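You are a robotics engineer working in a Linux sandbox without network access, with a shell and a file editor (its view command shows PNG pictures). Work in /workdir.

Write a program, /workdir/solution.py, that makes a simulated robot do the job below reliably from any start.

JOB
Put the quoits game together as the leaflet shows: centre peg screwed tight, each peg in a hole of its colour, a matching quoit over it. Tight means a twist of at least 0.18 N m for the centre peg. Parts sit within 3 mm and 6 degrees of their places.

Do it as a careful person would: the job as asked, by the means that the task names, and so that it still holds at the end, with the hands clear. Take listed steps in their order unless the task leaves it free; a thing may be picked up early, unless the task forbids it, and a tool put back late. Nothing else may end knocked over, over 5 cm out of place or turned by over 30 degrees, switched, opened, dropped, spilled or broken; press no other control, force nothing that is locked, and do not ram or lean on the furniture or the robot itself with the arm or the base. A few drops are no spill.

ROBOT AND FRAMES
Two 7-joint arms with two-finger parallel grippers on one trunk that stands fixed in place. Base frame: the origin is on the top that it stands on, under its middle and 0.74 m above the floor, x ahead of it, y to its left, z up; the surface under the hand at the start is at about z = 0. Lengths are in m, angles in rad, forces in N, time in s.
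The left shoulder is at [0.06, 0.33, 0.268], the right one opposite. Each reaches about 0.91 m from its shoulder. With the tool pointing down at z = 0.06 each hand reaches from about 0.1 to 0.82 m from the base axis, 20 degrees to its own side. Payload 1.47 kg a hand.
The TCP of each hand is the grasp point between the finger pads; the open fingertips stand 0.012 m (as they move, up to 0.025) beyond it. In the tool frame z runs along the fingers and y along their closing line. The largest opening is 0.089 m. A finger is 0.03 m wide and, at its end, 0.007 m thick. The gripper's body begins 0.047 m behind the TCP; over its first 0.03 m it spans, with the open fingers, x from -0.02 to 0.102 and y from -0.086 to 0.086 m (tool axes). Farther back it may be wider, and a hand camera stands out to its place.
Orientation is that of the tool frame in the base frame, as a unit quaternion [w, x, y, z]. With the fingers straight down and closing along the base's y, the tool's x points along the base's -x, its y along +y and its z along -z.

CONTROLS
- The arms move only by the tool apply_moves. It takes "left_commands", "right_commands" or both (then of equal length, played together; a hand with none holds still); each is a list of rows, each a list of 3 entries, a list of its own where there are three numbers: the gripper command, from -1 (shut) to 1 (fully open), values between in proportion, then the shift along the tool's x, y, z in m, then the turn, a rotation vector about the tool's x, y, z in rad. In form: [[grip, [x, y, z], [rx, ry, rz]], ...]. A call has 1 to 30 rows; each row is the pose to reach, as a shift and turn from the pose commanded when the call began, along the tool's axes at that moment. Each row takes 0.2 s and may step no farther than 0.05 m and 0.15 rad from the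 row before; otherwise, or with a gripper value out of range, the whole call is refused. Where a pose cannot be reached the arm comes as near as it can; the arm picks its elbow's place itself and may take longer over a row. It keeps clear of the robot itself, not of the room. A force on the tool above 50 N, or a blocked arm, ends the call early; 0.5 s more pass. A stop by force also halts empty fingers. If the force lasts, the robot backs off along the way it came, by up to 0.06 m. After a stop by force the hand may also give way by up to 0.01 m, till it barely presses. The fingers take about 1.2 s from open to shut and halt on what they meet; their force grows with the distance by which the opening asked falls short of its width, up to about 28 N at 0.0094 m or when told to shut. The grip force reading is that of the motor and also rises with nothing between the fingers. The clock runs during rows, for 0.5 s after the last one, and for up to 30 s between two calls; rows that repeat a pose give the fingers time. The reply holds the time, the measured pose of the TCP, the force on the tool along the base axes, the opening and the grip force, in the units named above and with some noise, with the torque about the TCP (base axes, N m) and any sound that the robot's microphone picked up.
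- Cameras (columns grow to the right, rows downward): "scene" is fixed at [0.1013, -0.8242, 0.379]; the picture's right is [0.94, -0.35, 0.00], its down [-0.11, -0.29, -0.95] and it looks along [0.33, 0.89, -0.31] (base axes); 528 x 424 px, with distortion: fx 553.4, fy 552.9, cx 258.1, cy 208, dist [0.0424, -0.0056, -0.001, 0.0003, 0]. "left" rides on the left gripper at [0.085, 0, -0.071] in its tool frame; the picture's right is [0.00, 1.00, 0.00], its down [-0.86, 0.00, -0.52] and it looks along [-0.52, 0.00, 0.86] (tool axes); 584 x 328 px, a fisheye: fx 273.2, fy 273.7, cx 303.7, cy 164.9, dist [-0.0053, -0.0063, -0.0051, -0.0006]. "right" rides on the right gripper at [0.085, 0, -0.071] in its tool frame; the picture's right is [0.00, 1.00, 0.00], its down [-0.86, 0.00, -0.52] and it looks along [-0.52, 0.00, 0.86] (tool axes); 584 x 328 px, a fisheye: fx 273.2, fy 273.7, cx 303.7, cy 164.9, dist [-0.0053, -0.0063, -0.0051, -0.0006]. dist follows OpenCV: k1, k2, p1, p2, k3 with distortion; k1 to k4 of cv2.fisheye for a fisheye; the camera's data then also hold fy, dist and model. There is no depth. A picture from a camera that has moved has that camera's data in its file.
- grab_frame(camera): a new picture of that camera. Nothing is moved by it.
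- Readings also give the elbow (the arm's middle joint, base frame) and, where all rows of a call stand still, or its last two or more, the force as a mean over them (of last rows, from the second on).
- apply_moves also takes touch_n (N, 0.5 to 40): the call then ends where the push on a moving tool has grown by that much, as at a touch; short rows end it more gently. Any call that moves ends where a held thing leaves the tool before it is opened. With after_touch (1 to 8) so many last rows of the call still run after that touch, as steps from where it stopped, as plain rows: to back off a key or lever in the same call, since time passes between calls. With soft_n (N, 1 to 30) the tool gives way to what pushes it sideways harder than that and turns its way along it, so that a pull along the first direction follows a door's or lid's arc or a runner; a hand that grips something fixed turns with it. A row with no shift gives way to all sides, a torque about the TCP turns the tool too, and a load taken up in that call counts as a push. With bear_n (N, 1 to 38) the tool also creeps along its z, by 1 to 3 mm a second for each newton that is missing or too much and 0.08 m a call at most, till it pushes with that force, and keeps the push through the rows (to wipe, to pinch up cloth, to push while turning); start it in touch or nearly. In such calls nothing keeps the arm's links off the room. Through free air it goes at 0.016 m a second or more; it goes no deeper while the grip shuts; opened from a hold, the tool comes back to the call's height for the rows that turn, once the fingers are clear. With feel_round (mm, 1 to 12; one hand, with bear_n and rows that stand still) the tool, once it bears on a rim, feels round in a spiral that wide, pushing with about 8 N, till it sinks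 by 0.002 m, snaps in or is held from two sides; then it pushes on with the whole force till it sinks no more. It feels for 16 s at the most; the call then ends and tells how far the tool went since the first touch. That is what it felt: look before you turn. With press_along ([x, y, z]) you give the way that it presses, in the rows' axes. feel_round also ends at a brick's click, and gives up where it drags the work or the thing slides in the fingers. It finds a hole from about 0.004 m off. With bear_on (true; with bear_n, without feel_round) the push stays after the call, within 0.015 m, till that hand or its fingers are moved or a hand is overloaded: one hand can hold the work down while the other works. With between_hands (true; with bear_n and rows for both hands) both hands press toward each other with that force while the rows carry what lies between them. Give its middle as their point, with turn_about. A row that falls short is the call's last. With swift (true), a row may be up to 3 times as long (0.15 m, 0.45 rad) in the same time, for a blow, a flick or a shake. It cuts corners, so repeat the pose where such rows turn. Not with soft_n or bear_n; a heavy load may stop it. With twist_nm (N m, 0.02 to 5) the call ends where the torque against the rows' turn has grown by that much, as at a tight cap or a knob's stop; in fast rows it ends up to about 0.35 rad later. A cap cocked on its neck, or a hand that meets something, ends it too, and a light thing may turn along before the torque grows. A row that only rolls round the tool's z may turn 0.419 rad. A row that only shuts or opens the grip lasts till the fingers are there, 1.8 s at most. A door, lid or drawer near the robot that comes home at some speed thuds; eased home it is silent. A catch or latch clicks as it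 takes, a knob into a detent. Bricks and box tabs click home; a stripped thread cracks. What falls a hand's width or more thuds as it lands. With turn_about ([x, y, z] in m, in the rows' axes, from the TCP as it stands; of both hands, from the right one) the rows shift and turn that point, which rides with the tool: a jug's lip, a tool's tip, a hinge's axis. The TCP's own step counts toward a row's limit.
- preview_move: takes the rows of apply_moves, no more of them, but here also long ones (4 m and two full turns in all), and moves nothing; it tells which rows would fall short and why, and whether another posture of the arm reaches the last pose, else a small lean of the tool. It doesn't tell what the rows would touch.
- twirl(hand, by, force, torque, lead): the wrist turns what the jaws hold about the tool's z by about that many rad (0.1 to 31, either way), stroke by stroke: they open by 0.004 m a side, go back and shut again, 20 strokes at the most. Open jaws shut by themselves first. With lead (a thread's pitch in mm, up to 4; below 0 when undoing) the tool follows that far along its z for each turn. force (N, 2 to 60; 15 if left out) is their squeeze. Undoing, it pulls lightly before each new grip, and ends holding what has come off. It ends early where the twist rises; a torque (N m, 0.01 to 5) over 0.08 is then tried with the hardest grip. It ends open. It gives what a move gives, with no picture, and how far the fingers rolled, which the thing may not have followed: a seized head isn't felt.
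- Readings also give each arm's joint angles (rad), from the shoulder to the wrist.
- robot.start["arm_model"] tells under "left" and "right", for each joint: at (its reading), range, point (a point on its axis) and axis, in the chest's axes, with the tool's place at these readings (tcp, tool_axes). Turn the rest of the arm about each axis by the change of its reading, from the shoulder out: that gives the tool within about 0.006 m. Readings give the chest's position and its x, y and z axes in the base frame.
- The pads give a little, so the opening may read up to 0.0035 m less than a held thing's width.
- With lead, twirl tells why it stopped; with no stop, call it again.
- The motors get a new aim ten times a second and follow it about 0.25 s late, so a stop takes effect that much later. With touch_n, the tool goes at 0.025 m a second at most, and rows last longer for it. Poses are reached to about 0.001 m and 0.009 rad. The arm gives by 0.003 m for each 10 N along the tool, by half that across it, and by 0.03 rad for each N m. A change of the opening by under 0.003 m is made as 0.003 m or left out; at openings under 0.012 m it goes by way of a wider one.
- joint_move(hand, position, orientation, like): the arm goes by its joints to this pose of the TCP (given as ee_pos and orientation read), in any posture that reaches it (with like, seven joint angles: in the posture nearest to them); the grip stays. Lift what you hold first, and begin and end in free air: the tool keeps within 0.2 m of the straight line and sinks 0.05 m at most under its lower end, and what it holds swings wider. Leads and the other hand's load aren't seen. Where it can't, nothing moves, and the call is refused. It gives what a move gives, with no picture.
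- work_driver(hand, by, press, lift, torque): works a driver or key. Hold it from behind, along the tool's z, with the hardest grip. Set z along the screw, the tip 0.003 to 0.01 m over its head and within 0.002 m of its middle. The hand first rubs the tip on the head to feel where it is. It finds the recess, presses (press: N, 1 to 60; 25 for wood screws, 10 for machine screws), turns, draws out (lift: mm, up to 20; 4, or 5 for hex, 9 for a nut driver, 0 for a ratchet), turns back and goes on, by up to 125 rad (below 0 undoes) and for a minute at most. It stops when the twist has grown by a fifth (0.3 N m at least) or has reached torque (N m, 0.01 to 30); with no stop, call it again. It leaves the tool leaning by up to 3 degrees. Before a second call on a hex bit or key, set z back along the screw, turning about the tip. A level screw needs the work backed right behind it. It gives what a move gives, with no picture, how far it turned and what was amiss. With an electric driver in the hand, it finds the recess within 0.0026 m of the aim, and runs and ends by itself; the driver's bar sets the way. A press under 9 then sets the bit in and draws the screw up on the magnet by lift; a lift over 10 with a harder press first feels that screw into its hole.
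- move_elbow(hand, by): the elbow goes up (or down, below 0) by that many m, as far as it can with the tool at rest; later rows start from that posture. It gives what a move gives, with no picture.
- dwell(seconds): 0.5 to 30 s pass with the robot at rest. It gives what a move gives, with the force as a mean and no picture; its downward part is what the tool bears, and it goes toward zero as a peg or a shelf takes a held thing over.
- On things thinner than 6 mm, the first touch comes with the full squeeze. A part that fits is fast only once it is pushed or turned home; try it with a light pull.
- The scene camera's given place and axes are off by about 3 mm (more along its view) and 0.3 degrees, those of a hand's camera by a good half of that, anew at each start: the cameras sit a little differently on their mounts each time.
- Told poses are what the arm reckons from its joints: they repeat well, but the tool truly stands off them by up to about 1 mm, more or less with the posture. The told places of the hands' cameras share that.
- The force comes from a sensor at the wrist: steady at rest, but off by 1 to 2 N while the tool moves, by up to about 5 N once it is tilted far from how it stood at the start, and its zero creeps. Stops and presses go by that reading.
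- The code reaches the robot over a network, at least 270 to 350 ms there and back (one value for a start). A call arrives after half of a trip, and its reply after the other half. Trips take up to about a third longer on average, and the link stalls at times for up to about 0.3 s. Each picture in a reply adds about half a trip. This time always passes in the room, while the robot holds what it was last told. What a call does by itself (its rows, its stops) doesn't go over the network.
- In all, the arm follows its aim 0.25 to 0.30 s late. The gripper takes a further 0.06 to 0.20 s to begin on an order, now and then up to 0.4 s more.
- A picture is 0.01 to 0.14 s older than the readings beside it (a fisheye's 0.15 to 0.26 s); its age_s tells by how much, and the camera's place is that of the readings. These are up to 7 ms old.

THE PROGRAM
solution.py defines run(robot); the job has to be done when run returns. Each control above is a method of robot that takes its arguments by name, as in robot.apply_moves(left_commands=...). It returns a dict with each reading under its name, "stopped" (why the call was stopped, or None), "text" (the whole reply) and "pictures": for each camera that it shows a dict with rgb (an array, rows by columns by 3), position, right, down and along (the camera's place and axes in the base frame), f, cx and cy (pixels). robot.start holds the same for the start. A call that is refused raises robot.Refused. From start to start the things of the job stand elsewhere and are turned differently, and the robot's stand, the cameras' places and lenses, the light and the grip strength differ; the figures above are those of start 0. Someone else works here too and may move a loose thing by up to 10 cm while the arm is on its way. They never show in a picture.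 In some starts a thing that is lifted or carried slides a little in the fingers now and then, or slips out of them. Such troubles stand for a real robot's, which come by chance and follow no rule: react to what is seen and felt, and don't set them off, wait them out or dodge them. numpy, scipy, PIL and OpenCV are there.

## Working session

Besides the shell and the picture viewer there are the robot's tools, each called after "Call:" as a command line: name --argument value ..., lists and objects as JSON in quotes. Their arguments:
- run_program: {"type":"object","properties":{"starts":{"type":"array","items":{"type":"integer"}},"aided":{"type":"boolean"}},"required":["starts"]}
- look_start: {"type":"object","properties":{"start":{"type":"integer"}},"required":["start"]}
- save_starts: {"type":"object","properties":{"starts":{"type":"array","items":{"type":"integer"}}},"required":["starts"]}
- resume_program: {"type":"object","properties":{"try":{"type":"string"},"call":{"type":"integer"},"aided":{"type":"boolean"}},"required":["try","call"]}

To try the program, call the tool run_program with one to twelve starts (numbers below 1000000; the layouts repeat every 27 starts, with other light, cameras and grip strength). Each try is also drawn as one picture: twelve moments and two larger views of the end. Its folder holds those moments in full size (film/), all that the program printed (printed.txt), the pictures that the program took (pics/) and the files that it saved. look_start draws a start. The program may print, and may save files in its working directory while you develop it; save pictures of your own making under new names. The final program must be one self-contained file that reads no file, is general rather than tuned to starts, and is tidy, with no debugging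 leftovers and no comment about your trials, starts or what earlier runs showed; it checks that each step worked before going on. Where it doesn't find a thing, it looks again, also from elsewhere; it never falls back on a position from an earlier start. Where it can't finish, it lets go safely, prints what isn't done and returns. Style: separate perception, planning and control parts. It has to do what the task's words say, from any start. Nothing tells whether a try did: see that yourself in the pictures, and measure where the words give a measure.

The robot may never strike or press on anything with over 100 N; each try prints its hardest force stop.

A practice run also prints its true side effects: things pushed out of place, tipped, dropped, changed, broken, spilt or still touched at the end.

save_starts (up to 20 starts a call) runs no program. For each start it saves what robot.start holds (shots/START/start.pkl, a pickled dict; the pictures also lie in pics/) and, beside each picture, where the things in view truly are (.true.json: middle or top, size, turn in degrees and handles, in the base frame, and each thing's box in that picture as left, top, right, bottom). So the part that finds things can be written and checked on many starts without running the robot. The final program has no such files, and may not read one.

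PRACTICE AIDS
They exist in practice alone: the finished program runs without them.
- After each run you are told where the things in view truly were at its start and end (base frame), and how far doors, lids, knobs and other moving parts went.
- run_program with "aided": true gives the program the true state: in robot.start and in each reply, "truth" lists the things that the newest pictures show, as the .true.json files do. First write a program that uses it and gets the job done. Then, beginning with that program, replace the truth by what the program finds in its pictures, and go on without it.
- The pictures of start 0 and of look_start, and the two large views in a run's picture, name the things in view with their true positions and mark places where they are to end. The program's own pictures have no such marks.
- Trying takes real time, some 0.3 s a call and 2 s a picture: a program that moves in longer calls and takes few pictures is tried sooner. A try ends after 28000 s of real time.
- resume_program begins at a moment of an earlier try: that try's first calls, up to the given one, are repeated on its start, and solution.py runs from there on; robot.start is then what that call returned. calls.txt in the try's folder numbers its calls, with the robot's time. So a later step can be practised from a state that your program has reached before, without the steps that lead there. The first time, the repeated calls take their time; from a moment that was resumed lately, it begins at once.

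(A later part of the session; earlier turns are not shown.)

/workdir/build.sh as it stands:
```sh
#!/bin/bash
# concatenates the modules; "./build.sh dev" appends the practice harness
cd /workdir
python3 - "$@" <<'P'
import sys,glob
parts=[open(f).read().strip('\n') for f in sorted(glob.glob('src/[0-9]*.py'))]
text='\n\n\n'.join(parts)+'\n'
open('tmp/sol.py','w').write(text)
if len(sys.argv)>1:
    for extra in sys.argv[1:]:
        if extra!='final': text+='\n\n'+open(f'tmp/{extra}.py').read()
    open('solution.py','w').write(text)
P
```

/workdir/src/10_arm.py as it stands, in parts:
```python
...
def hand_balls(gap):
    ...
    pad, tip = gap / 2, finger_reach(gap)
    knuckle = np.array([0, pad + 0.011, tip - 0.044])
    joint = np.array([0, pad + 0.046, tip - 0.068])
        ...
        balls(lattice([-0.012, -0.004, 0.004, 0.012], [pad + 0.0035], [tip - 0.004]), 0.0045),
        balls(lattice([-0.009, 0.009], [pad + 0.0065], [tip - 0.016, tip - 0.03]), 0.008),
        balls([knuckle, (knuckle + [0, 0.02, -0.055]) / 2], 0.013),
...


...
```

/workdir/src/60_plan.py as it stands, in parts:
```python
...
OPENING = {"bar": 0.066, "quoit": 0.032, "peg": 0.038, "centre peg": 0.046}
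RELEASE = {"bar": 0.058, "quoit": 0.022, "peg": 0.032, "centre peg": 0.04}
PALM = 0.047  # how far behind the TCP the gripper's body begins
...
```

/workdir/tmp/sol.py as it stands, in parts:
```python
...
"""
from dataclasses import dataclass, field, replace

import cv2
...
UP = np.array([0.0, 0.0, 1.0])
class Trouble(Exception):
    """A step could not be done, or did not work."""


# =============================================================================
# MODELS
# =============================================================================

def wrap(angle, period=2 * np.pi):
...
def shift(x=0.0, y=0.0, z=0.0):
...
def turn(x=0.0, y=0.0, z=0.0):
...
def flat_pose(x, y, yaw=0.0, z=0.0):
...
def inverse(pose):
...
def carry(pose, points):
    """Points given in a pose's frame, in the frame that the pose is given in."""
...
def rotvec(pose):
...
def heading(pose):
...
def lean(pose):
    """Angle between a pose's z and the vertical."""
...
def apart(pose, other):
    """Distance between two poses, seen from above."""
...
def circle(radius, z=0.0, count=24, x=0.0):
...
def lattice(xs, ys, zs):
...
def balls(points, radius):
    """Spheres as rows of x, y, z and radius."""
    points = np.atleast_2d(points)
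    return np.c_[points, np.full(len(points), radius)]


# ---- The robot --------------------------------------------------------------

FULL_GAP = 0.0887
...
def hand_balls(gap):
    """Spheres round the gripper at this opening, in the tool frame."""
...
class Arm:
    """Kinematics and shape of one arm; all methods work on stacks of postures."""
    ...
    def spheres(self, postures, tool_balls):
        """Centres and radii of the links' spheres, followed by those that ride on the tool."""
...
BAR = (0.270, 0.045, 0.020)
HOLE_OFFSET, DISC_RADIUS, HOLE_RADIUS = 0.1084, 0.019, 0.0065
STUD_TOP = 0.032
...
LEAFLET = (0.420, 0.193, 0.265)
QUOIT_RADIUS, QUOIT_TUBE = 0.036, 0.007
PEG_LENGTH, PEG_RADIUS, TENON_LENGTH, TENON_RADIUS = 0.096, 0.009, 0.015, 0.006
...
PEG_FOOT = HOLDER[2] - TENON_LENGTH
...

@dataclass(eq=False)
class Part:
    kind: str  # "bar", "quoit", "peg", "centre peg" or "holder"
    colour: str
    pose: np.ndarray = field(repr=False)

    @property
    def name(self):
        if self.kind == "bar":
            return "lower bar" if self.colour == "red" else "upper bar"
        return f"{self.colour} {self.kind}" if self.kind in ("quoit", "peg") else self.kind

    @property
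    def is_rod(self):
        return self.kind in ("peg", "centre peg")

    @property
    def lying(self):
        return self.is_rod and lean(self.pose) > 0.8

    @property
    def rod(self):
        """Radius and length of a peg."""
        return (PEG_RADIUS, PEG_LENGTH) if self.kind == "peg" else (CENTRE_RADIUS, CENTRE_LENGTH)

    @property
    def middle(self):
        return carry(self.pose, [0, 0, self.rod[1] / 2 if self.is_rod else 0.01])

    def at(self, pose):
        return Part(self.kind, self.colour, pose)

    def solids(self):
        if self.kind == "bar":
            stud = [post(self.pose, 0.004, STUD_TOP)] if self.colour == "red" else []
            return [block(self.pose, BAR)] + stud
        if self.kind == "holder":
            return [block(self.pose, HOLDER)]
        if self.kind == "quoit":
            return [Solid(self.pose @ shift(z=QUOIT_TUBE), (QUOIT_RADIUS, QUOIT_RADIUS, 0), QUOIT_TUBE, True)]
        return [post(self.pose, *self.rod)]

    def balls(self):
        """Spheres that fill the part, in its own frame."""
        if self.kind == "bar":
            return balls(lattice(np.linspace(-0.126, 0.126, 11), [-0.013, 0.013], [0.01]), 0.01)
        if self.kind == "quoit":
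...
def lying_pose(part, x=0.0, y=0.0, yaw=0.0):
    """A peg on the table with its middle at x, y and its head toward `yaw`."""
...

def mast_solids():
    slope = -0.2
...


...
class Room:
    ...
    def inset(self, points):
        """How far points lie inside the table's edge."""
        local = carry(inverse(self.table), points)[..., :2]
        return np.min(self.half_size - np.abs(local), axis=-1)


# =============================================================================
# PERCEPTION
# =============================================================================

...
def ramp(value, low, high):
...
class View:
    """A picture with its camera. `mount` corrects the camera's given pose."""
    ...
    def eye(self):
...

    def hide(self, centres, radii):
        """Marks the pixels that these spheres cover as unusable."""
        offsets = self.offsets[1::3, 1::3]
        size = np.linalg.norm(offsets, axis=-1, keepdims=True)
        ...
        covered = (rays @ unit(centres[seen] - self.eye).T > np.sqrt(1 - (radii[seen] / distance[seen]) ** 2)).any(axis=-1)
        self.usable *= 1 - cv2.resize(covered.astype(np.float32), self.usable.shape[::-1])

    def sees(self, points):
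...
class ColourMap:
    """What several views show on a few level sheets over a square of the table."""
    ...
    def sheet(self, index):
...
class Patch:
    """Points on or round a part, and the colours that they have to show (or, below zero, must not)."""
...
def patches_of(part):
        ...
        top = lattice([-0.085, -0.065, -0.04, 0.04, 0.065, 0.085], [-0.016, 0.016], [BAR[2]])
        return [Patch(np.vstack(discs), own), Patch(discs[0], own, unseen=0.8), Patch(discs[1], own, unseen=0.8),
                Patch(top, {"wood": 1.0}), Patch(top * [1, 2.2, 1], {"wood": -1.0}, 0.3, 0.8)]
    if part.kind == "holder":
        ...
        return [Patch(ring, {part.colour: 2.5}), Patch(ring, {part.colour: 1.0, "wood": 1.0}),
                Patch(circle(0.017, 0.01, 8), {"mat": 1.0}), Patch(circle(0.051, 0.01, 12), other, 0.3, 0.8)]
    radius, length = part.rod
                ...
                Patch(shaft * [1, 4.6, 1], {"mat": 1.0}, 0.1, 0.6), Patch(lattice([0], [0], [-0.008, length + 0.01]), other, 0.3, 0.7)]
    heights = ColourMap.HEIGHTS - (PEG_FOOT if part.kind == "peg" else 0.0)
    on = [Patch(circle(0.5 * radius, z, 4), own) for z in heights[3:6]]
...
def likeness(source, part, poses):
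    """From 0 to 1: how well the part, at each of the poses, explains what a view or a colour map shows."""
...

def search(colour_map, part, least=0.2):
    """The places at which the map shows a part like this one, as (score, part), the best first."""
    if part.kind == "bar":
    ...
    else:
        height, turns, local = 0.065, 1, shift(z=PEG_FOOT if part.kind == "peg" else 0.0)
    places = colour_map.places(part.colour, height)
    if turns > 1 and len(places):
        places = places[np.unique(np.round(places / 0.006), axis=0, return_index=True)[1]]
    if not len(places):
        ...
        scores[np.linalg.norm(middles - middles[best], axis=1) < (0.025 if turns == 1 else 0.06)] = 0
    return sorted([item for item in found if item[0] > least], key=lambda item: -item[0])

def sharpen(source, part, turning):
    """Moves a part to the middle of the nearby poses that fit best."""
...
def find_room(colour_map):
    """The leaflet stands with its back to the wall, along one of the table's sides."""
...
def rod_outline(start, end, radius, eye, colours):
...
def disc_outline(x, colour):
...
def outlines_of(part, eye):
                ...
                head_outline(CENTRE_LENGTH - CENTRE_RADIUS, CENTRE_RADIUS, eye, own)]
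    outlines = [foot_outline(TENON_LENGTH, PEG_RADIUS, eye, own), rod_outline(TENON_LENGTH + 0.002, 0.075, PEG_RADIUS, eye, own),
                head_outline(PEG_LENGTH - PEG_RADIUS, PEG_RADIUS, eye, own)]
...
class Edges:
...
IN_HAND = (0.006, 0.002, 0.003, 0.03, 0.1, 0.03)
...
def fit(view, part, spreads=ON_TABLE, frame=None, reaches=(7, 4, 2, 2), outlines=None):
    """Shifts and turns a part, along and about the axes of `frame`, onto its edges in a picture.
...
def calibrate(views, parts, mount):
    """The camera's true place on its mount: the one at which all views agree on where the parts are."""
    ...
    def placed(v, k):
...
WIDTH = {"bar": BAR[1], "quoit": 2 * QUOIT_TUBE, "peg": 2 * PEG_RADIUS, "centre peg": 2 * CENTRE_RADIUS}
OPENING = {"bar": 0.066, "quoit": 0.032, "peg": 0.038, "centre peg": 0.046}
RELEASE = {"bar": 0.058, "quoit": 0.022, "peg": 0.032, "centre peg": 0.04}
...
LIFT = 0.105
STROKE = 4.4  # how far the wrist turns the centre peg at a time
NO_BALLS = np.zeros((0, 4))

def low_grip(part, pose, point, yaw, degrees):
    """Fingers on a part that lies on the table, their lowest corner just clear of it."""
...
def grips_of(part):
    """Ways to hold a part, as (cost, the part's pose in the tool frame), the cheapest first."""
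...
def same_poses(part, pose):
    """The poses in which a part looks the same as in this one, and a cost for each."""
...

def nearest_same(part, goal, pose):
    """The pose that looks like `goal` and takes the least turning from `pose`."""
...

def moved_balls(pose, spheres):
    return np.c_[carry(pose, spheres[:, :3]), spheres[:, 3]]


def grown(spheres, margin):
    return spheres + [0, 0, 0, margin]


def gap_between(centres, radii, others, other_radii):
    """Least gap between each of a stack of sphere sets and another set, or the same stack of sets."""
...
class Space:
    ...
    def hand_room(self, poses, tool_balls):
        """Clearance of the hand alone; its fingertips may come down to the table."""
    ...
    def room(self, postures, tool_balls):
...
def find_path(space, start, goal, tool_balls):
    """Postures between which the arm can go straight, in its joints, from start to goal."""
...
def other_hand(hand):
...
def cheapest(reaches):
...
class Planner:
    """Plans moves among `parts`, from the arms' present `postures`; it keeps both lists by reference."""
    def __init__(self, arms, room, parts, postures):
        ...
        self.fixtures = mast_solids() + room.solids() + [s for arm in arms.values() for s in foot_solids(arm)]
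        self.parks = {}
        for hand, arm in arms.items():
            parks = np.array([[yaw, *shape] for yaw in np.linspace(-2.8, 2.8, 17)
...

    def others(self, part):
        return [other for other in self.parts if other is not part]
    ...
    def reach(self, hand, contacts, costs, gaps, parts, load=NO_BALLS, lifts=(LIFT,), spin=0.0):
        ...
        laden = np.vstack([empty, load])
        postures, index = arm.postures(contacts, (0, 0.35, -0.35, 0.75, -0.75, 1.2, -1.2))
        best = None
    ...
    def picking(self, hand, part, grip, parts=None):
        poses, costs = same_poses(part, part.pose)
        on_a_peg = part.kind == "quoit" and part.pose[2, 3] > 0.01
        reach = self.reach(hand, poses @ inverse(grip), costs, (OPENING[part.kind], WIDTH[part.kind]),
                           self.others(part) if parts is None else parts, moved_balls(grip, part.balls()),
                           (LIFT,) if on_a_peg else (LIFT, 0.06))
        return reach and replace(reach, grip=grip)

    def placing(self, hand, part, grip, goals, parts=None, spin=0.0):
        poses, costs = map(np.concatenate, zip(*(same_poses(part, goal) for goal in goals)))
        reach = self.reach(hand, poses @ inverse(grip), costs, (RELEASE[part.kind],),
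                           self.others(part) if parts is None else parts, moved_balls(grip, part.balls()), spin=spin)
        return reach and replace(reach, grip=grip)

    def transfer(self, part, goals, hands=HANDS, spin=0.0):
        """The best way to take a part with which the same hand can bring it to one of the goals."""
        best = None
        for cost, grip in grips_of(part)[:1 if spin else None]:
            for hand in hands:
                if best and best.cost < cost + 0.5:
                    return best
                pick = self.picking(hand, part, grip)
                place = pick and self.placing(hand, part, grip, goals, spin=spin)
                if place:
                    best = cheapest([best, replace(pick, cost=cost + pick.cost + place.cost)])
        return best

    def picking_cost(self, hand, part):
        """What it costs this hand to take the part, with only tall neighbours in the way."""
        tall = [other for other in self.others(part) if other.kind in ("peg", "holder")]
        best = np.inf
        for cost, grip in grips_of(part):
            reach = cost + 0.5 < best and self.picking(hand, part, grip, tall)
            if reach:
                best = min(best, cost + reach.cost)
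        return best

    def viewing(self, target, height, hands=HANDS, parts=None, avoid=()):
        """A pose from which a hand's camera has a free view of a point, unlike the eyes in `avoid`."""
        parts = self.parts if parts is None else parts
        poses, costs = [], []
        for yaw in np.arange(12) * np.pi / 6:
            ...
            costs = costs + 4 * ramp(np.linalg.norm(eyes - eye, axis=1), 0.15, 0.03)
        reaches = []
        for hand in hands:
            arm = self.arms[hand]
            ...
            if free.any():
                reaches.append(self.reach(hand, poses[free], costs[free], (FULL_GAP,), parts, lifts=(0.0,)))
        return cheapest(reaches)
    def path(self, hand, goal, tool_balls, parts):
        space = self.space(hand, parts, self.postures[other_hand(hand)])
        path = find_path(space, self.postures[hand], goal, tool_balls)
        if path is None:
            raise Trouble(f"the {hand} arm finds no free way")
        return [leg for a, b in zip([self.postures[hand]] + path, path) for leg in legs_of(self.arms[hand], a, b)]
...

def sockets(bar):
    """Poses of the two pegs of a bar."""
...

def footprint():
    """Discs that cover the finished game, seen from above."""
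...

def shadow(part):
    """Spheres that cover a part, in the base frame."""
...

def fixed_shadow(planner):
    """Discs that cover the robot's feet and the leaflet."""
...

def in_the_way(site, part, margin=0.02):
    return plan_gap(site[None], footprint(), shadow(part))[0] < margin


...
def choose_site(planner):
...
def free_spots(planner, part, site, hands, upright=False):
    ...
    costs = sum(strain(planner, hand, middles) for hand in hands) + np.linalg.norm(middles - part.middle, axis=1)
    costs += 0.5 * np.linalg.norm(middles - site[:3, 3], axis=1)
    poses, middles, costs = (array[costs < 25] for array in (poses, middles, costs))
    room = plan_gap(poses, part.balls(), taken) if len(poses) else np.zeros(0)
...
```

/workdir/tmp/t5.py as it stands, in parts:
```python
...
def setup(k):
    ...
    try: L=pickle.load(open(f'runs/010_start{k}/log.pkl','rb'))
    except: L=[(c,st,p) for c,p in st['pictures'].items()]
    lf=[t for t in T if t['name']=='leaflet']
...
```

```bash
cd /workdir && python3 - <<'E'
p='src/60_plan.py'; s=open(p).read()
s=s.replace('"quoit": 0.022, "peg": 0.032','"quoit": 0.021, "peg": 0.032')
open(p,'w').write(s)
p='src/10_arm.py'; s=open(p).read()
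s=s.replace("balls(lattice([-0.009, 0.009], [pad + 0.0065], [tip - 0.016, tip - 0.03]), 0.008),","balls(lattice([-0.01, 0, 0.01], [pad + 0.006], [tip - 0.016, tip - 0.03]), 0.007),")
s=s.replace("knuckle = np.array([0, pad + 0.011, tip - 0.044])","knuckle = np.array([0, pad + 0.012, tip - 0.042])")
open(p,'w').write(s)
E
./build.sh; python3 tmp/t7.py; (python3 tmp/t5.py 0 1 2 3 4 5 6 7 8 9 10 11 12 13 14 > tmp/o1.txt &  python3 tmp/t5.py 15 16 17 18 19 20 21 22 23 24 25 26 > tmp/o2.txt; wait); cat tmp/o1.txt tmp/o2.txt | cut -c1-30; python3 -c "
import cv2,numpy as np
a=cv2.imread('tmp/a0.png');b=cv2.imread('tmp/a15.png');cv2.imwrite('tmp/a.png',cv2.resize(np.vstack([a,b]),None,fx=.8,fy=.8,interpolation=cv2.INTER_AREA))"
```

```text
0 [0.0036 0.0037 0.004  0.0045] [ 6 10  8  9] 0.0031312356656757615
0.6 [0.0035 0.0042 0.0061 0.0067] [8 6 4 9] 0.0030084955141646908
0.8 [-0.0026 -0.      0.0035  0.0035] [10 12  6  9] 0.003065698487476937
lower bar [np.float64(0.3), np.float64(0.6)]
upper bar [np.float64(1.7), np.float64(2.2)]
centre peg [np.float64(0.3), np.float64(0.2)]
red peg [np.float64(0.3), np.float64(0.2)]
red peg [np.float64(0.3), np.float64(1.0)]
blue peg [np.float64(0.2), np.float64(0.2)]
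blue peg [np.float64(0.3), np.float64(0.7)]
red quoit [np.float64(2.6), np.float64(2.3)]
red quoit [np.float64(2.5), np.float64(2.9)]
blue quoit [np.float64(2.5), np.float64(2.5)]
blue quoit [np.float64(3.1), np.float64(2.9)]
0 t5 parks [42, 42] start room
1 t4 parks [42, 42] start room
2 t2 parks [42, 25] start room
3 t12 parks [42, 42] start roo
4 t7 parks [42, 42] start room
5 t11 parks [42, 25] start roo
6 t2 parks [42, 42] start room
7 t2 parks [42, 42] start room
8 t3 parks [25, 42] start room
9 t4 parks [42, 23] start room
10 t6 parks [42, 21] start roo
11 t6 parks [4, 42] start room
12 t6 parks [42, 23] start roo
13 t10 parks [41, 41] start ro
14 t7 parks [42, 42] start roo
15 t9 parks [39, 39] start roo
16 t6 parks [29, 42] start roo
17 t9 parks [42, 25] start roo
18 t11 parks [42, 25] start ro
19 t8 parks [42, 42] start roo
20 t5 parks [42, 23] start roo
21 t3 parks [42, 42] start roo
22 t6 parks [42, 42] start roo
23 t8 parks [42, 42] start roo
24 t3 parks [42, 25] start roo
25 t5 parks [42, 42] start roo
26 t7 parks [42, 42] start roo
```

View /workdir/tmp/a.png

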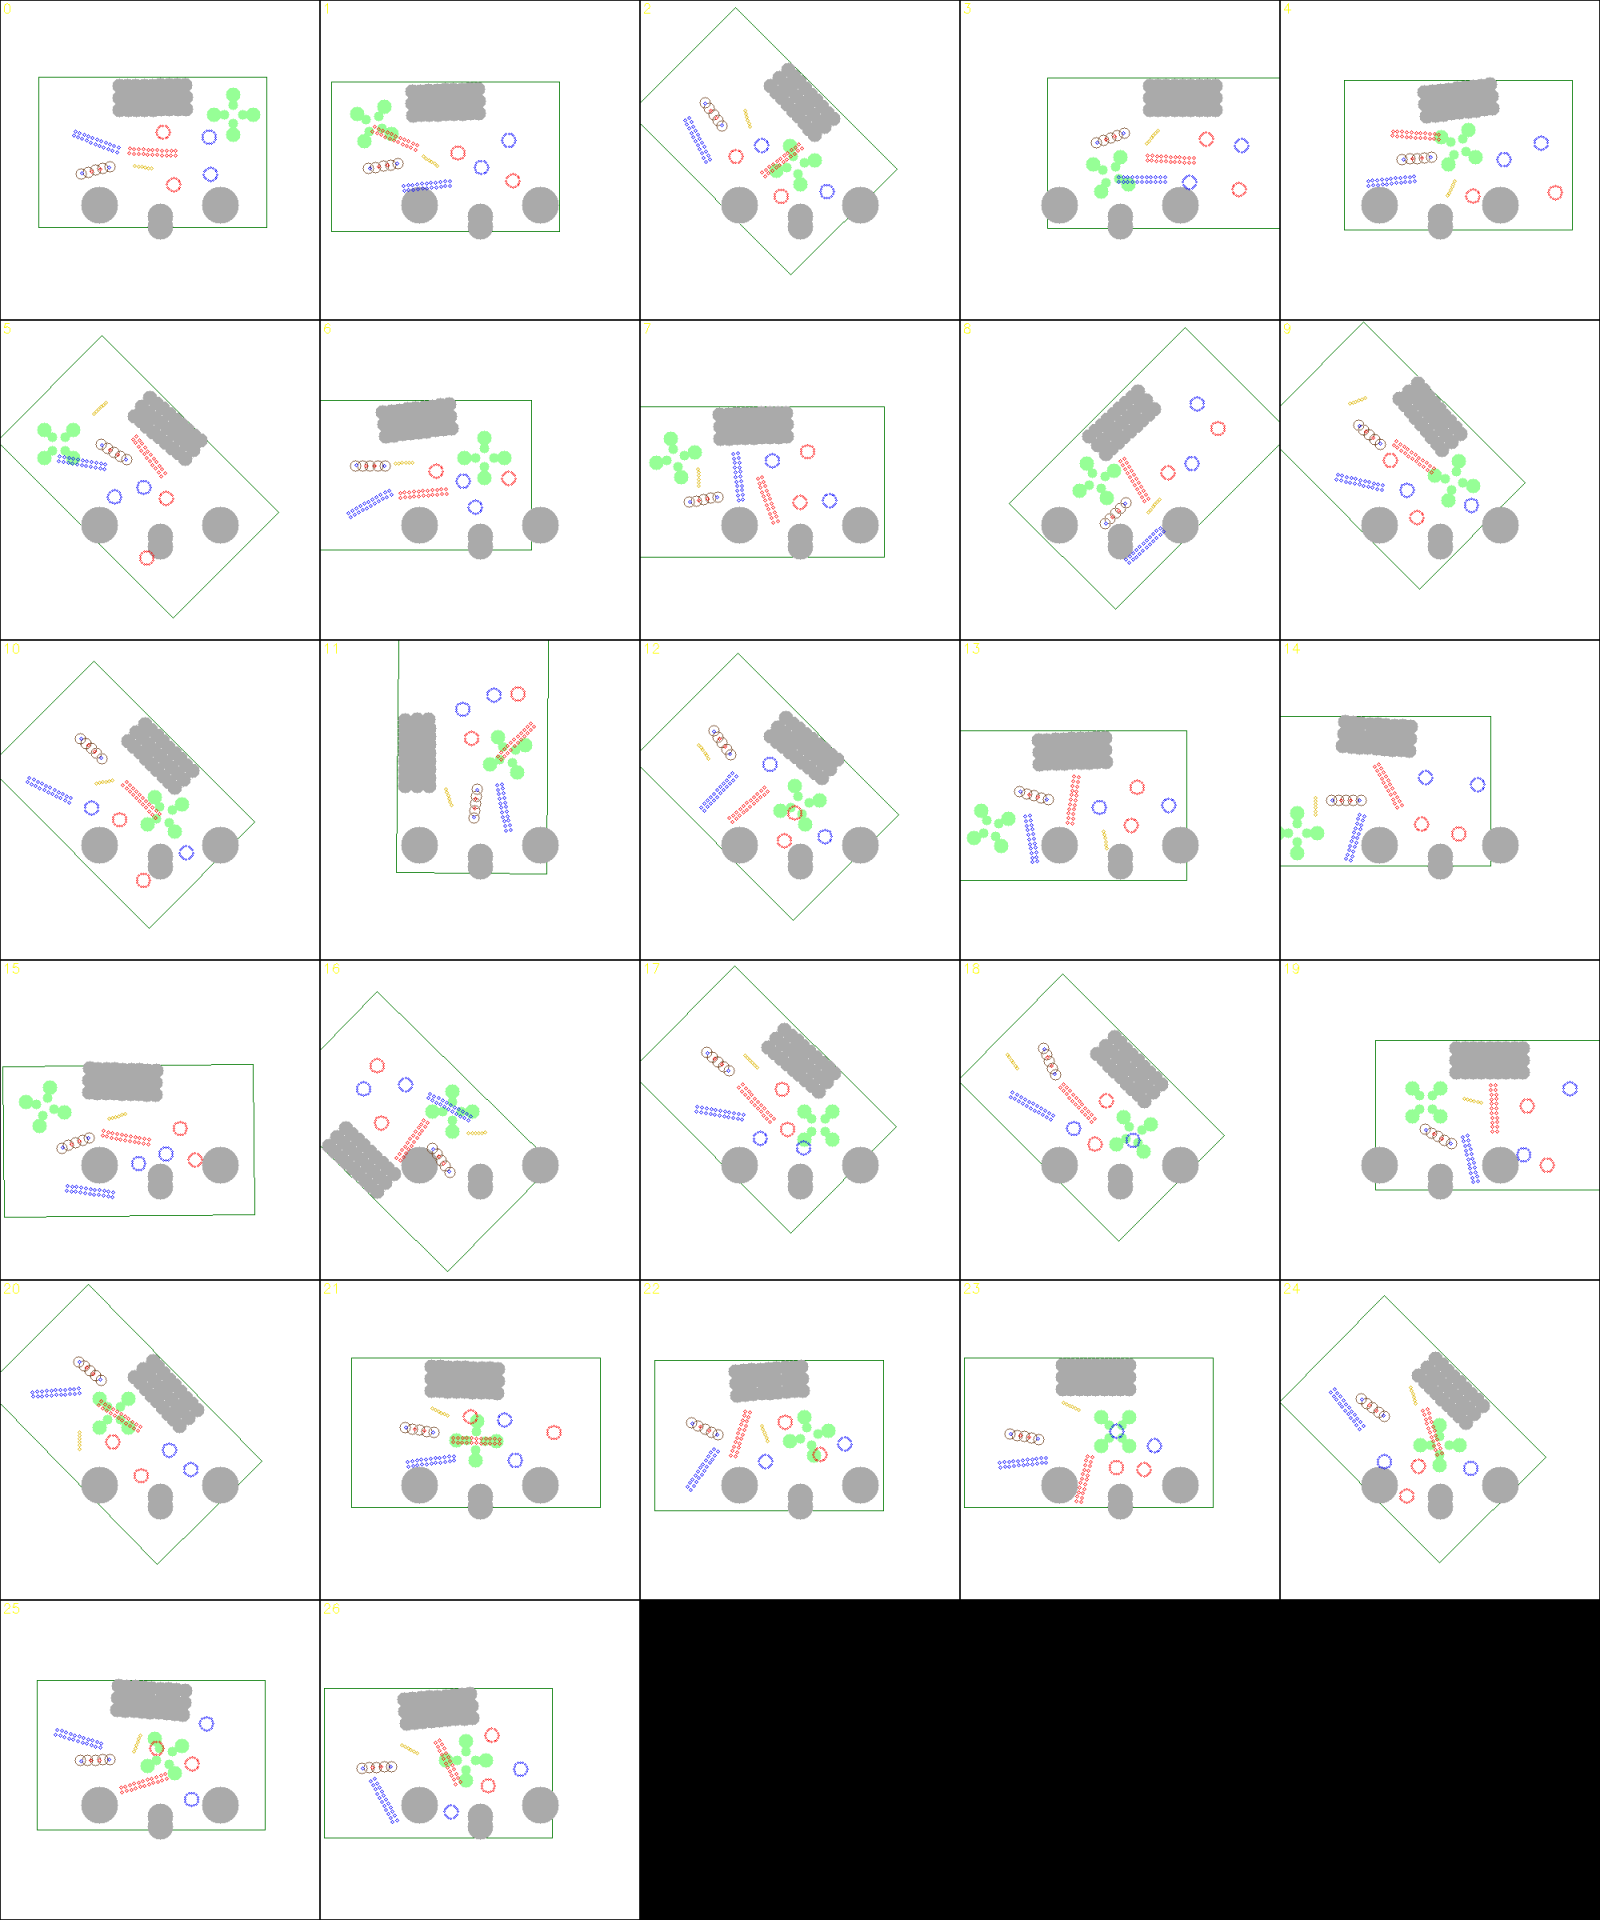

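```bash
cd /workdir && python3 - <<'E'
def sub(p,a,b,n=1):
    s=open(p).read(); assert s.count(a)>=1,(p,a); open(p,'w').write(s.replace(a,b) if n==0 else s.replace(a,b,n))
sub('src/00_head.py','from dataclasses import dataclass, field, replace\n','import copy\nfrom dataclasses import dataclass, field, replace\n')
sub('src/00_head.py','''    return np.c_[points, np.full(len(points), radius)]''','''    return np.c_[points, np.full(len(points), radius)]


def moved_balls(pose, spheres):
    return np.c_[carry(pose, spheres[:, :3]), spheres[:, 3]]''')
sub('src/60_plan.py','''def moved_balls(pose, spheres):
    return np.c_[carry(pose, spheres[:, :3]), spheres[:, 3]]


def grown(spheres, margin):
    return spheres + [0, 0, 0, margin]


''','')
a=open('src/60_plan.py').read()
i=a.index('def nearest_same'); j=a.index('def gap_between')
ns=a[i:j]; open('src/60_plan.py','w').write(a[:i]+a[j:])
sub('src/20_parts.py','def mast_solids():',ns+'''@dataclass(eq=False)
class Seat:
    """A place for a part: on a bar, with which it moves, or on the table."""
    name: str
    local: np.ndarray = field(repr=False)
    bar: Part = None
    part: Part = None

    @property
    def pose(self):
        return self.local if self.bar is None else self.bar.pose @ self.local


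def seats_of(lower, upper):
    """The seats of the game, in the leaflet's order. A quoit lies safer a trifle toward the middle."""
    ends = [(bar, side) for bar in (lower, upper) for side in (1, -1)]
    return ([Seat("lower bar", np.eye(4), lower), Seat("upper bar", turn(z=np.pi / 2), lower),
             Seat("centre peg", shift(z=BAR[2]), lower)]
            + [Seat(f"{bar.colour} peg", shift(side * HOLE_OFFSET, 0, BAR[2] - TENON_LENGTH), bar) for bar, side in ends]
            + [Seat(f"{bar.colour} quoit", shift(side * (HOLE_OFFSET - 0.0006), 0, BAR[2]), bar) for bar, side in ends])


def game_parts():
    """All parts of the game, in the order of the seats."""
    kinds = [("bar", "red"), ("bar", "blue"), ("centre peg", "yellow")]
    kinds += [(kind, colour) for kind in ("peg", "quoit") for colour in ("red", "red", "blue", "blue")]
    return [Part(kind, colour, shift(z=PEG_FOOT if kind == "peg" else 0.0)) for kind, colour in kinds]


def finished_game(site):
    """All parts of the game in their places, with the lower bar at this pose."""
    parts = game_parts()
    parts[0].pose = site
    for part, seat in zip(parts, seats_of(*parts[:2])):
        part.pose = seat.pose
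    return parts


def mast_balls():
    return np.vstack([balls([0, 0, 0.02], 0.055), balls(lattice([-0.09, -0.05, 0, 0.05], [0], [0.09]), 0.035),
                      balls(np.linspace([-0.015, 0, 0.1], [-0.19, 0, 1.0], 30), 0.025)])


def mast_solids():''')
sub('src/20_parts.py','''        if self.kind == "quoit":
            return balls(circle(QUOIT_RADIUS, QUOIT_TUBE, 16), QUOIT_TUBE)
        radius, length = self.rod
        return balls(lattice([0], [0], np.linspace(radius, length - radius, 6)), radius)
''','''        if self.kind == "holder":
            return balls(lattice(np.linspace(-0.09, 0.09, 9), [-0.015, 0.015], [0.011]), 0.011)
        if self.kind == "quoit":
            return balls(circle(QUOIT_RADIUS, QUOIT_TUBE, 24), QUOIT_TUBE)
        radius, length = self.rod
        return balls(lattice([0], [0], np.linspace(radius, length - radius, 9)), radius)

    def placed_balls(self):
        return moved_balls(self.pose, self.balls())
''')
sub('src/20_parts.py','''        return np.min(self.half_size - np.abs(local), axis=-1)''','''        return np.min(self.half_size - np.abs(local), axis=-1)

    def is_open(self, points, inset=0.02):
        """Whether points lie on the table and not under the leaflet."""
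        local = np.abs(carry(inverse(self.leaflet), points))
        return (self.inset(points) > inset) & ((local[..., 0] > LEAFLET[0] / 2) | (local[..., 1] > LEAFLET[1] / 2))''')
a=open('src/70_site.py').read()
i=a.index('def sockets'); j=a.index('def footprint')
a=a[:i]+a[j:]
i=a.index('def shadow'); j=a.index('def fixed_shadow')
a=a[:i]+a[j:]
import re
a=re.sub(r'(?<!_)shadow\((\w+)\)',r'\1.placed_balls()',a)
open('src/70_site.py','w').write(a)
sub('src/30_view.py','''    def hide(self, centres, radii):
        """Marks the pixels that these spheres cover as unusable."""
''','''    def hide(self, spheres):
        """Marks the pixels that these spheres cover as unusable."""
        centres, radii = spheres[:, :3], spheres[:, 3]
''')
sub('src/30_view.py','''        self.usable *= 1 - cv2.resize(covered.astype(np.float32), self.usable.shape[::-1])
''','''        self.usable = self.usable * (1 - cv2.resize(covered.astype(np.float32), self.usable.shape[::-1]))

    def without(self, parts):
        """The same view with the pixels of these parts left out."""
        view = copy.copy(self)
        if parts:
            view.hide(np.vstack([part.placed_balls() for part in parts]) + [0, 0, 0, 0.003])
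        return view
''')
sub('src/40_search.py','''        return [Patch(np.vstack(discs), own), Patch(discs[0], own, unseen=0.8), Patch(discs[1], own, unseen=0.8),
                Patch(top, {"wood": 1.0}), Patch(top * [1, 2.2, 1], {"wood": -1.0}, 0.3, 0.8)]''','''        ends = lattice([-0.15, 0.15], [-0.012, 0.012], [BAR[2]])
        own = {part.colour: 1.5}
        return [Patch(np.vstack(discs), own), Patch(discs[0], own, unseen=0.8), Patch(discs[1], own, unseen=0.8),
                Patch(top, {"wood": 1.0}), Patch(top * [1, 2.2, 1], {"wood": -1.0}, 0.3, 0.8), Patch(ends, {"wood": -1.0}, 0.5, 0.9)]''')
sub('src/40_search.py','Patch(circle(0.017, 0.01, 8), {"mat": 1.0}), Patch(circle(0.051','Patch(circle(0.017, 0.01, 8), {"mat": 1.0}, 0.3), Patch(circle(0.051')
sub('src/40_search.py','''    heights = ColourMap.HEIGHTS - (PEG_FOOT if part.kind == "peg" else 0.0)''','''    heights = ColourMap.HEIGHTS - (part.pose[2, 3] if part.kind == "peg" else 0.0)''')
sub('src/40_search.py','''shift(z=PEG_FOOT if part.kind == "peg" else 0.0)
    places''','''shift(z=part.pose[2, 3])
    places''')
sub('src/40_search.py','''def search(colour_map, part, least=0.2):
    """The places at which the map shows a part like this one, as (score, part), the best first."""''','''def search(colour_map, room, part, least):
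    """The places on the table at which the map shows a part like this one, as (score, part)."""''')
sub('src/40_search.py','''    places = colour_map.places(part.colour, height)
''','''    places = colour_map.places(part.colour, height)
    places = places[room.is_open(places @ np.eye(2, 3))]
''')
sub('src/40_search.py','''    return sorted([item for item in found if item[0] > least], key=lambda item: -item[0])''','''    return [item for item in found if item[0] > least]''')
sub('src/50_edges.py','rod_outline(TENON_LENGTH + 0.002, 0.075,','rod_outline(TENON_LENGTH + 0.002, 0.072,')
E
cat > src/55_scene.py <<'E'
# ---- Keeping track of the parts ---------------------------------------------

def recognise(view, part):
    """Support for a part close to where it is expected, and the part as the picture shows it."""
    score, part = sharpen(view, part, turning=part.kind in ("bar", "holder") or part.lying)
    if score < 0.12:
        return 0.0, part
    if part.kind == "holder":
        return score + 0.3, part
    fits = [fit(view, part)]
    if part.lying and part.kind == "centre peg":  # its colour doesn't tell its head from its foot
        fits.append(fit(view, part.at(lying_pose(part, *part.middle[:2], np.arctan2(*-part.pose[1::-1, 2])))))
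    return max(fits, key=lambda item: item[0])


def in_plain_view(view, part):
    distance = np.linalg.norm(part.middle - view.eye)
    share = view.sees(part.placed_balls()[:, :3]).mean()
    return distance < min(0.5, 1.7 * view.eye[2]) and share > (0.3 if part.kind == "bar" else 0.55)


def overlap(part, other):
    ours, theirs = part.placed_balls(), other.placed_balls()
    return np.any(np.linalg.norm(ours[:, None, :3] - theirs[:, :3], axis=-1) < 0.8 * (ours[:, None, 3] + theirs[:, 3]))


def find_in_hand(view, part, tool):
    """Support for a held part, and the part as the picture shows it, also if it has slid in the fingers."""
    best = fit(view, part, IN_HAND, tool)
    for x, z, pitch in lattice([0, -0.008, 0.008], [0, 0.008], [0, -0.12, 0.12, -0.28, 0.28])[1:]:
        if best[0] > 0.6:
            break
        slid = part.at(tool @ shift(x, 0, z) @ turn(y=pitch) @ inverse(tool) @ part.pose)
        best = max(best, fit(view, slid, IN_HAND, tool), key=lambda item: item[0])
    return best


class Scene:
    """What is known of the room and the parts: which are found, where they are and which are in place."""

    def __init__(self, room):
        self.room, self.parts, self.held = room, [], None
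        self.missing = game_parts()
        self.lower, self.upper, self.centre = self.missing[:3]
        self.seats = seats_of(self.lower, self.upper)
        self.holder = Part("holder", "brown", np.eye(4))
        self.missing.append(self.holder)

    @property
    def built(self):
        return [seat.part for seat in self.seats if seat.part]

    @property
    def loose(self):
        return [part for part in self.parts if part not in self.built + [self.held, self.holder]]

    def lose(self, part):
        if part in self.parts:
            self.parts.remove(part)
            self.missing.append(part)

    def relocate(self, part, pose):
        """Gives a part a new pose; what is built on a bar goes with it."""
        if part not in self.built or part.kind != "bar":
            part.pose = pose
            return
        pose = nearest_same(part, pose, part.pose)
        other = self.upper if part is self.lower else self.lower
        if other in self.built and (apart(pose, part.pose) > 0.004 or abs(heading(pose @ inverse(part.pose))) > 0.05):
            other.pose = pose @ inverse(part.pose) @ other.pose
        part.pose = pose
        for seat in self.seats[2:]:
            if seat.part:
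                seat.part.pose = seat.pose

    def candidates(self, colour_map, part, least):
        """Where a missing part may be, as (score, part), the best first."""
        ways = [part.at(np.eye(4) if part.lying or part.pose[2, 3] > 0.01 else shift(z=part.pose[2, 3]))]
        ways += [part.at(lying_pose(part))] if part.is_rod else []
        found = sorted((item for way in ways for item in search(colour_map, self.room, way, least)), key=lambda item: -item[0])
        alike = [other for other in self.parts if other is not part and (other.kind, other.colour) == (part.kind, part.colour)]
        return [item for item in found if not any(overlap(item[1], other) for other in alike)]

    def take_stock(self, views):
        """Looks for the missing parts; returns points at which a closer look may find the rest."""
        colour_map, hints = ColourMap(views, self.room.table[:3, 3], 0.82, 0.004), []
        for part in list(self.missing):
            found = self.candidates(colour_map, part, 0.12)
            if found and found[0][0] > 0.36:
                self.relocate(part, found[0][1].pose)
                self.missing.remove(part)
                self.parts.append(part)
            else:
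                hints += [candidate.middle for _, candidate in found[:2]]
        weight = ndimage.uniform_filter(np.minimum(colour_map.sheet(1)[..., -1], 8), 15)[::10, ::10].ravel()
        places = lattice(colour_map.xs[::10], colour_map.ys[::10], [0])
        order = np.argsort(weight + 3 * np.linalg.norm(places - [0.3, 0, 0], axis=1))
        return hints + list(places[order][self.room.is_open(places[order], 0.08)])

    def track(self, view):
        """Brings the poses up to date from a picture; returns the parts that it shows."""
        view = view.without([self.held] if self.held else [])
        bare = view.without([part for part in self.built if part.kind != "bar"])
        views = {part: bare if part in self.built else view for part in self.parts
                 if part is not self.held and (part not in self.built or part.kind == "bar")}
        seen, gone = [], []
        for part in views:
            if in_plain_view(views[part], part):
                support, fitted = recognise(views[part], part)
                if support > 0.5:
                    self.relocate(part, fitted.pose)
                    seen.append(part)
                elif likeness(views[part], part, part.pose[None])[0] < 0.12:
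                    gone.append(part)
        for part in list(gone):
            alike = [other for other in self.parts if other.colour == part.colour and other.kind != "bar"
                     and other not in gone + self.built * (part in self.built)]
            rest = view.without(alike)
            for _, candidate in self.candidates(ColourMap([rest], part.middle, 0.28, 0.003), part, 0.3):
                support, fitted = recognise(rest, candidate)
                if support > 0.6 and np.linalg.norm(fitted.middle - part.middle) < 0.2:
                    self.relocate(part, fitted.pose)
                    gone.remove(part)
                    seen.append(part)
                    break
        return seen

    def measure_seat(self, view, seat):
        """Fits the bar that carries a seat, and for a peg's hole the disc round it, to a close picture."""
        view = view.without([part for part in self.parts if part is self.held or part.is_rod or part.kind == "quoit"])
        support, bar = fit(view, seat.bar, reaches=(4, 2, 2))
        if support > 0.5 and seat.name.endswith("peg") and seat.local[0, 3]:
            disc = disc_outline(seat.local[0, 3], bar.colour)
            _, bar = fit(view, bar, (0.002, 0.002, 0, 0, 0, 0), reaches=(2, 2), outlines=[disc])
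        if support > 0.5:
            self.relocate(seat.bar, bar.pose)
        return support > 0.5

    def find_seated(self, view, seat):
        """Support for the part of a seat, and the part as the picture shows it."""
        part = seat.part
        if part.kind == "bar":
            return recognise(view.without([other for other in self.built if other.kind != "bar"]), part)
        view = view.without([other for other in self.built if other.is_rod and other is not part])
        spreads = (0.001, 0.001, 0, 0.1, 0.1, 0) if part.is_rod else (0.01, 0.01, 0, 0, 0, 0)
        return fit(view, part.at(seat.pose), spreads, seat.pose, (10, 6, 3, 2, 2))

    def is_in_place(self, seat, part):
        if part.is_rod:
            return lean(part.pose) < np.radians(5) and apart(part.pose, seat.pose) < 0.003
        square = part.kind == "quoit" or abs(wrap(heading(part.pose) - heading(seat.pose), np.pi)) < np.radians(4)
        return square and apart(part.pose, seat.pose) < (0.0018 if part.kind == "quoit" else 0.003)
E
cat > src/80_body.py <<'E'
# =============================================================================
# CONTROL
# =============================================================================

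# ---- Plain moves ------------------------------------------------------------

class Body:
    """The robot: its newest readings, its cameras and its hands."""

    def __init__(self, robot):
        self.robot, self.readings, self.postures = robot, {}, {}
        self.arms = {name: Arm(robot.start, name) for name in HANDS}
        self.hands = {name: Hand(self, name) for name in HANDS}
        self.mounts = {camera: np.eye(4) for camera in robot.start["pictures"]}
        self.note(robot.start)

    def note(self, reply):
        self.readings.update(reply)
        self.postures.update({name: np.array(self.readings[f"{name}_joint angles"]) for name in HANDS})

    def command(self, control, **arguments):
        """Calls one of the robot's controls; returns why it was stopped, or None."""
        try:
            reply = getattr(self.robot, control)(**arguments)
        except self.robot.Refused as refusal:
            raise Trouble(f"a move was refused ({refusal})") from refusal
        self.note(reply)
        return reply["stopped"]

    def view(self, camera, picture=None):
        """A new picture, or the given one, with the robot itself left out."""
        view = View(picture or self.robot.grab_frame(camera=camera)["pictures"][camera], self.mounts[camera])
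        for name, arm in self.arms.items():
            centres, radii = arm.spheres(self.postures[name], hand_balls(self.hands[name].gap))
            view.hide(np.c_[centres[0], radii])
        view.hide(mast_balls())
        return view

    def look_round(self):
        """Views from both hand cameras while the wrists roll through most of a turn."""
        ways = {name: -np.sign(self.postures[name][6] * self.arms[name].signs[6]) or 1.0 for name in HANDS}
        views = {name: [] for name in HANDS}
        for _ in range(3):
            rows = {f"{name}_commands": self.hands[name].rows(np.zeros(3), 1.56 * ways[name] * UP, 4) for name in HANDS}
            self.command("apply_moves", twist_nm=1.5, **rows)
            for name in HANDS:
                views[name].append(self.view(name))
        return views


class Hand:
    """One arm's readings and moves. Moves that are not meant to touch anything fail if they are stopped."""

    def __init__(self, body, name):
        self.body, self.name, self.grip_order = body, name, 1.0

    def reading(self, what):
        return self.body.readings[f"{self.name}_{what}"]

    @property
    def pose(self):
        pose = shift(*self.reading("ee_pos"))
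        pose[:3, :3] = Rotation.from_quat(np.roll(self.reading("orientation"), -1)).as_matrix()
        return pose

    @property
    def posture(self):
        return self.body.postures[self.name]

    @property
    def gap(self):
        return self.reading("finger_gap")

    def rows(self, way, twist, count):
        """Even steps to a shift and turn along the tool's axes, and a row of rest."""
        shares = np.minimum(np.arange(1, count + 2) / count, 1)
        return [[self.grip_order, (share * way).tolist(), (share * twist).tolist()] for share in shares]

    def play(self, way, twist, count, **options):
        return self.body.command("apply_moves", **{f"{self.name}_commands": self.rows(way, twist, count)}, **options)

    def go(self, pose, step, **options):
        relative = inverse(self.pose) @ pose
        way, twist = relative[:3, 3], rotvec(relative)
        count = int(max(np.linalg.norm(way) / step, np.linalg.norm(twist) / 0.1)) + 1
        return self.play(way, twist, min(count, 29), **options)

    def expect_free(self, stopped):
        if stopped:
            raise Trouble(f"the {self.name} arm was {stopped}")

    def move(self, pose):
        self.expect_free(self.go(pose, 0.025))

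    def rise(self, height):
        self.move(shift(z=height) @ self.pose)

    def feel_toward(self, pose, force=5.0, step=0.005):
        """Goes toward a pose; returns whether it touched something on the way."""
        return bool(self.go(pose, step, touch_n=force))

    def roll(self, angle, step, **options):
        return self.play(np.zeros(3), angle * UP, int(abs(angle) / step) + 1, **options)

    def order_gap(self, gap):
        self.grip_order = float(np.clip(2 * gap / FULL_GAP - 1, -1, 1))

    def set_gap(self, gap):
        self.order_gap(gap)
        self.play(np.zeros(3), np.zeros(3), 1)

    def swing(self, posture):
        pose = self.body.arms[self.name].tool(posture)[0]
        orientation = np.roll(Rotation.from_matrix(pose[:3, :3]).as_quat(), 1)
        self.expect_free(self.body.command("joint_move", hand=self.name, position=pose[:3, 3].tolist(),
                                           orientation=orientation.tolist(), like=posture.tolist()))
E
cat > src/85_work.py <<'E'
# ---- Checked steps ----------------------------------------------------------

# Height of a part's own frame while it still stands on what it has to go into, and once it is in.
RIM = {"bar": STUD_TOP - BAR[2] / 2, "centre peg": STUD_TOP, "peg": BAR[2]}
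HOME = {"bar": 0.0, "centre peg": BAR[2] + 0.004, "peg": BAR[2] - TENON_LENGTH}
TWIST_WANTED, TWIST_ENOUGH = 0.27, 0.22


class Worker:
    """Looks, takes, carries and fits parts, and checks each of these steps."""

    def __init__(self, body, scene):
        self.body, self.scene = body, scene
        self.planner = Planner(body.arms, scene.room, scene.parts, body.postures)
        self.hand = body.hands["right"]
        self.grip = None  # the held part's pose in the tool frame

    # -- Getting there

    def swing(self, hand, posture):
        held, load = self.scene.held, NO_BALLS
        if held:
            held.pose = self.hand.pose @ self.grip
            load = moved_balls(self.grip, held.balls()) if hand is self.hand else NO_BALLS
        parts = self.planner.others(held) if hand is self.hand else self.scene.parts
        for leg in self.planner.path(hand.name, posture, np.vstack([hand_balls(hand.gap), load]), parts):
            hand.swing(leg)
            self.check_hold()

    def travel(self, reach):
        """Puts the other arm to rest and brings the hand above the contact pose."""
        hand, other = self.body.hands[reach.hand], self.body.hands[other_hand(reach.hand)]
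        if np.abs(other.posture - reach.park).sum() > 0.7:
            try:
                self.swing(other, reach.park)
            except NoWay:
                self.rest(hand, np.linspace(other.posture, reach.park, 5))
                self.swing(other, reach.park)
        self.hand = hand
        self.planner.attempt = reach.contact
        self.swing(hand, reach.posture)

    def rest(self, hand, other_trail):
        park = self.planner.park_beside(other_hand(hand.name), other_trail, hand_balls(FULL_GAP))
        if park is None:
            raise NoWay(f"the {hand.name} arm finds no place to rest")
        self.swing(hand, park)

    def lift_clear(self):
        """Straight up, until the fingers and what they hold are above the pegs."""
        lowest = self.hand.pose[2, 3] - 0.03
        if self.scene.held:
            lowest = min(lowest, moved_balls(self.hand.pose @ self.grip, self.scene.held.balls())[:, 2].min() - 0.01)
        if lowest < 0.1:
            self.hand.feel_toward(shift(z=min(0.125 - lowest, 0.125)) @ self.hand.pose, 15.0)

    # -- Looking

    def look(self):
        return self.body.view(self.hand.name)

    def look_at(self, point, height, avoid=()):
        reach = self.planner.viewing(point, height, avoid=avoid)
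        if reach:
            self.travel(reach)
        return reach and self.look()

    def seek(self, views=()):
        """Looks from more and more places until all parts are found."""
        scene, visited = self.scene, []
        first = [] if views else [part.middle * [1, 1, 0] for part in scene.missing]
        views = list(views)
        for _ in range(14):
            known = [part for part in scene.parts if part.is_rod or part.kind == "quoit"] if first else []
            hints = scene.take_stock([view.without(known) for view in views]) if views else []
            if not set(scene.missing) - {scene.holder}:
                return
            for point in first + hints:
                if all(np.linalg.norm(point - other) > 0.1 for other in visited):
                    visited.append(point)
                    view = self.look_at(point, 0.3)
                    if view:
                        views.append(view)
                        break
        raise Trouble("not found: " + ", ".join(part.name for part in scene.missing))

    def check_hold(self):
        part = self.scene.held
        if part and not holds(part, self.hand.gap):
            part.pose, self.scene.held = self.hand.pose @ self.grip, None
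            self.scene.lose(part)
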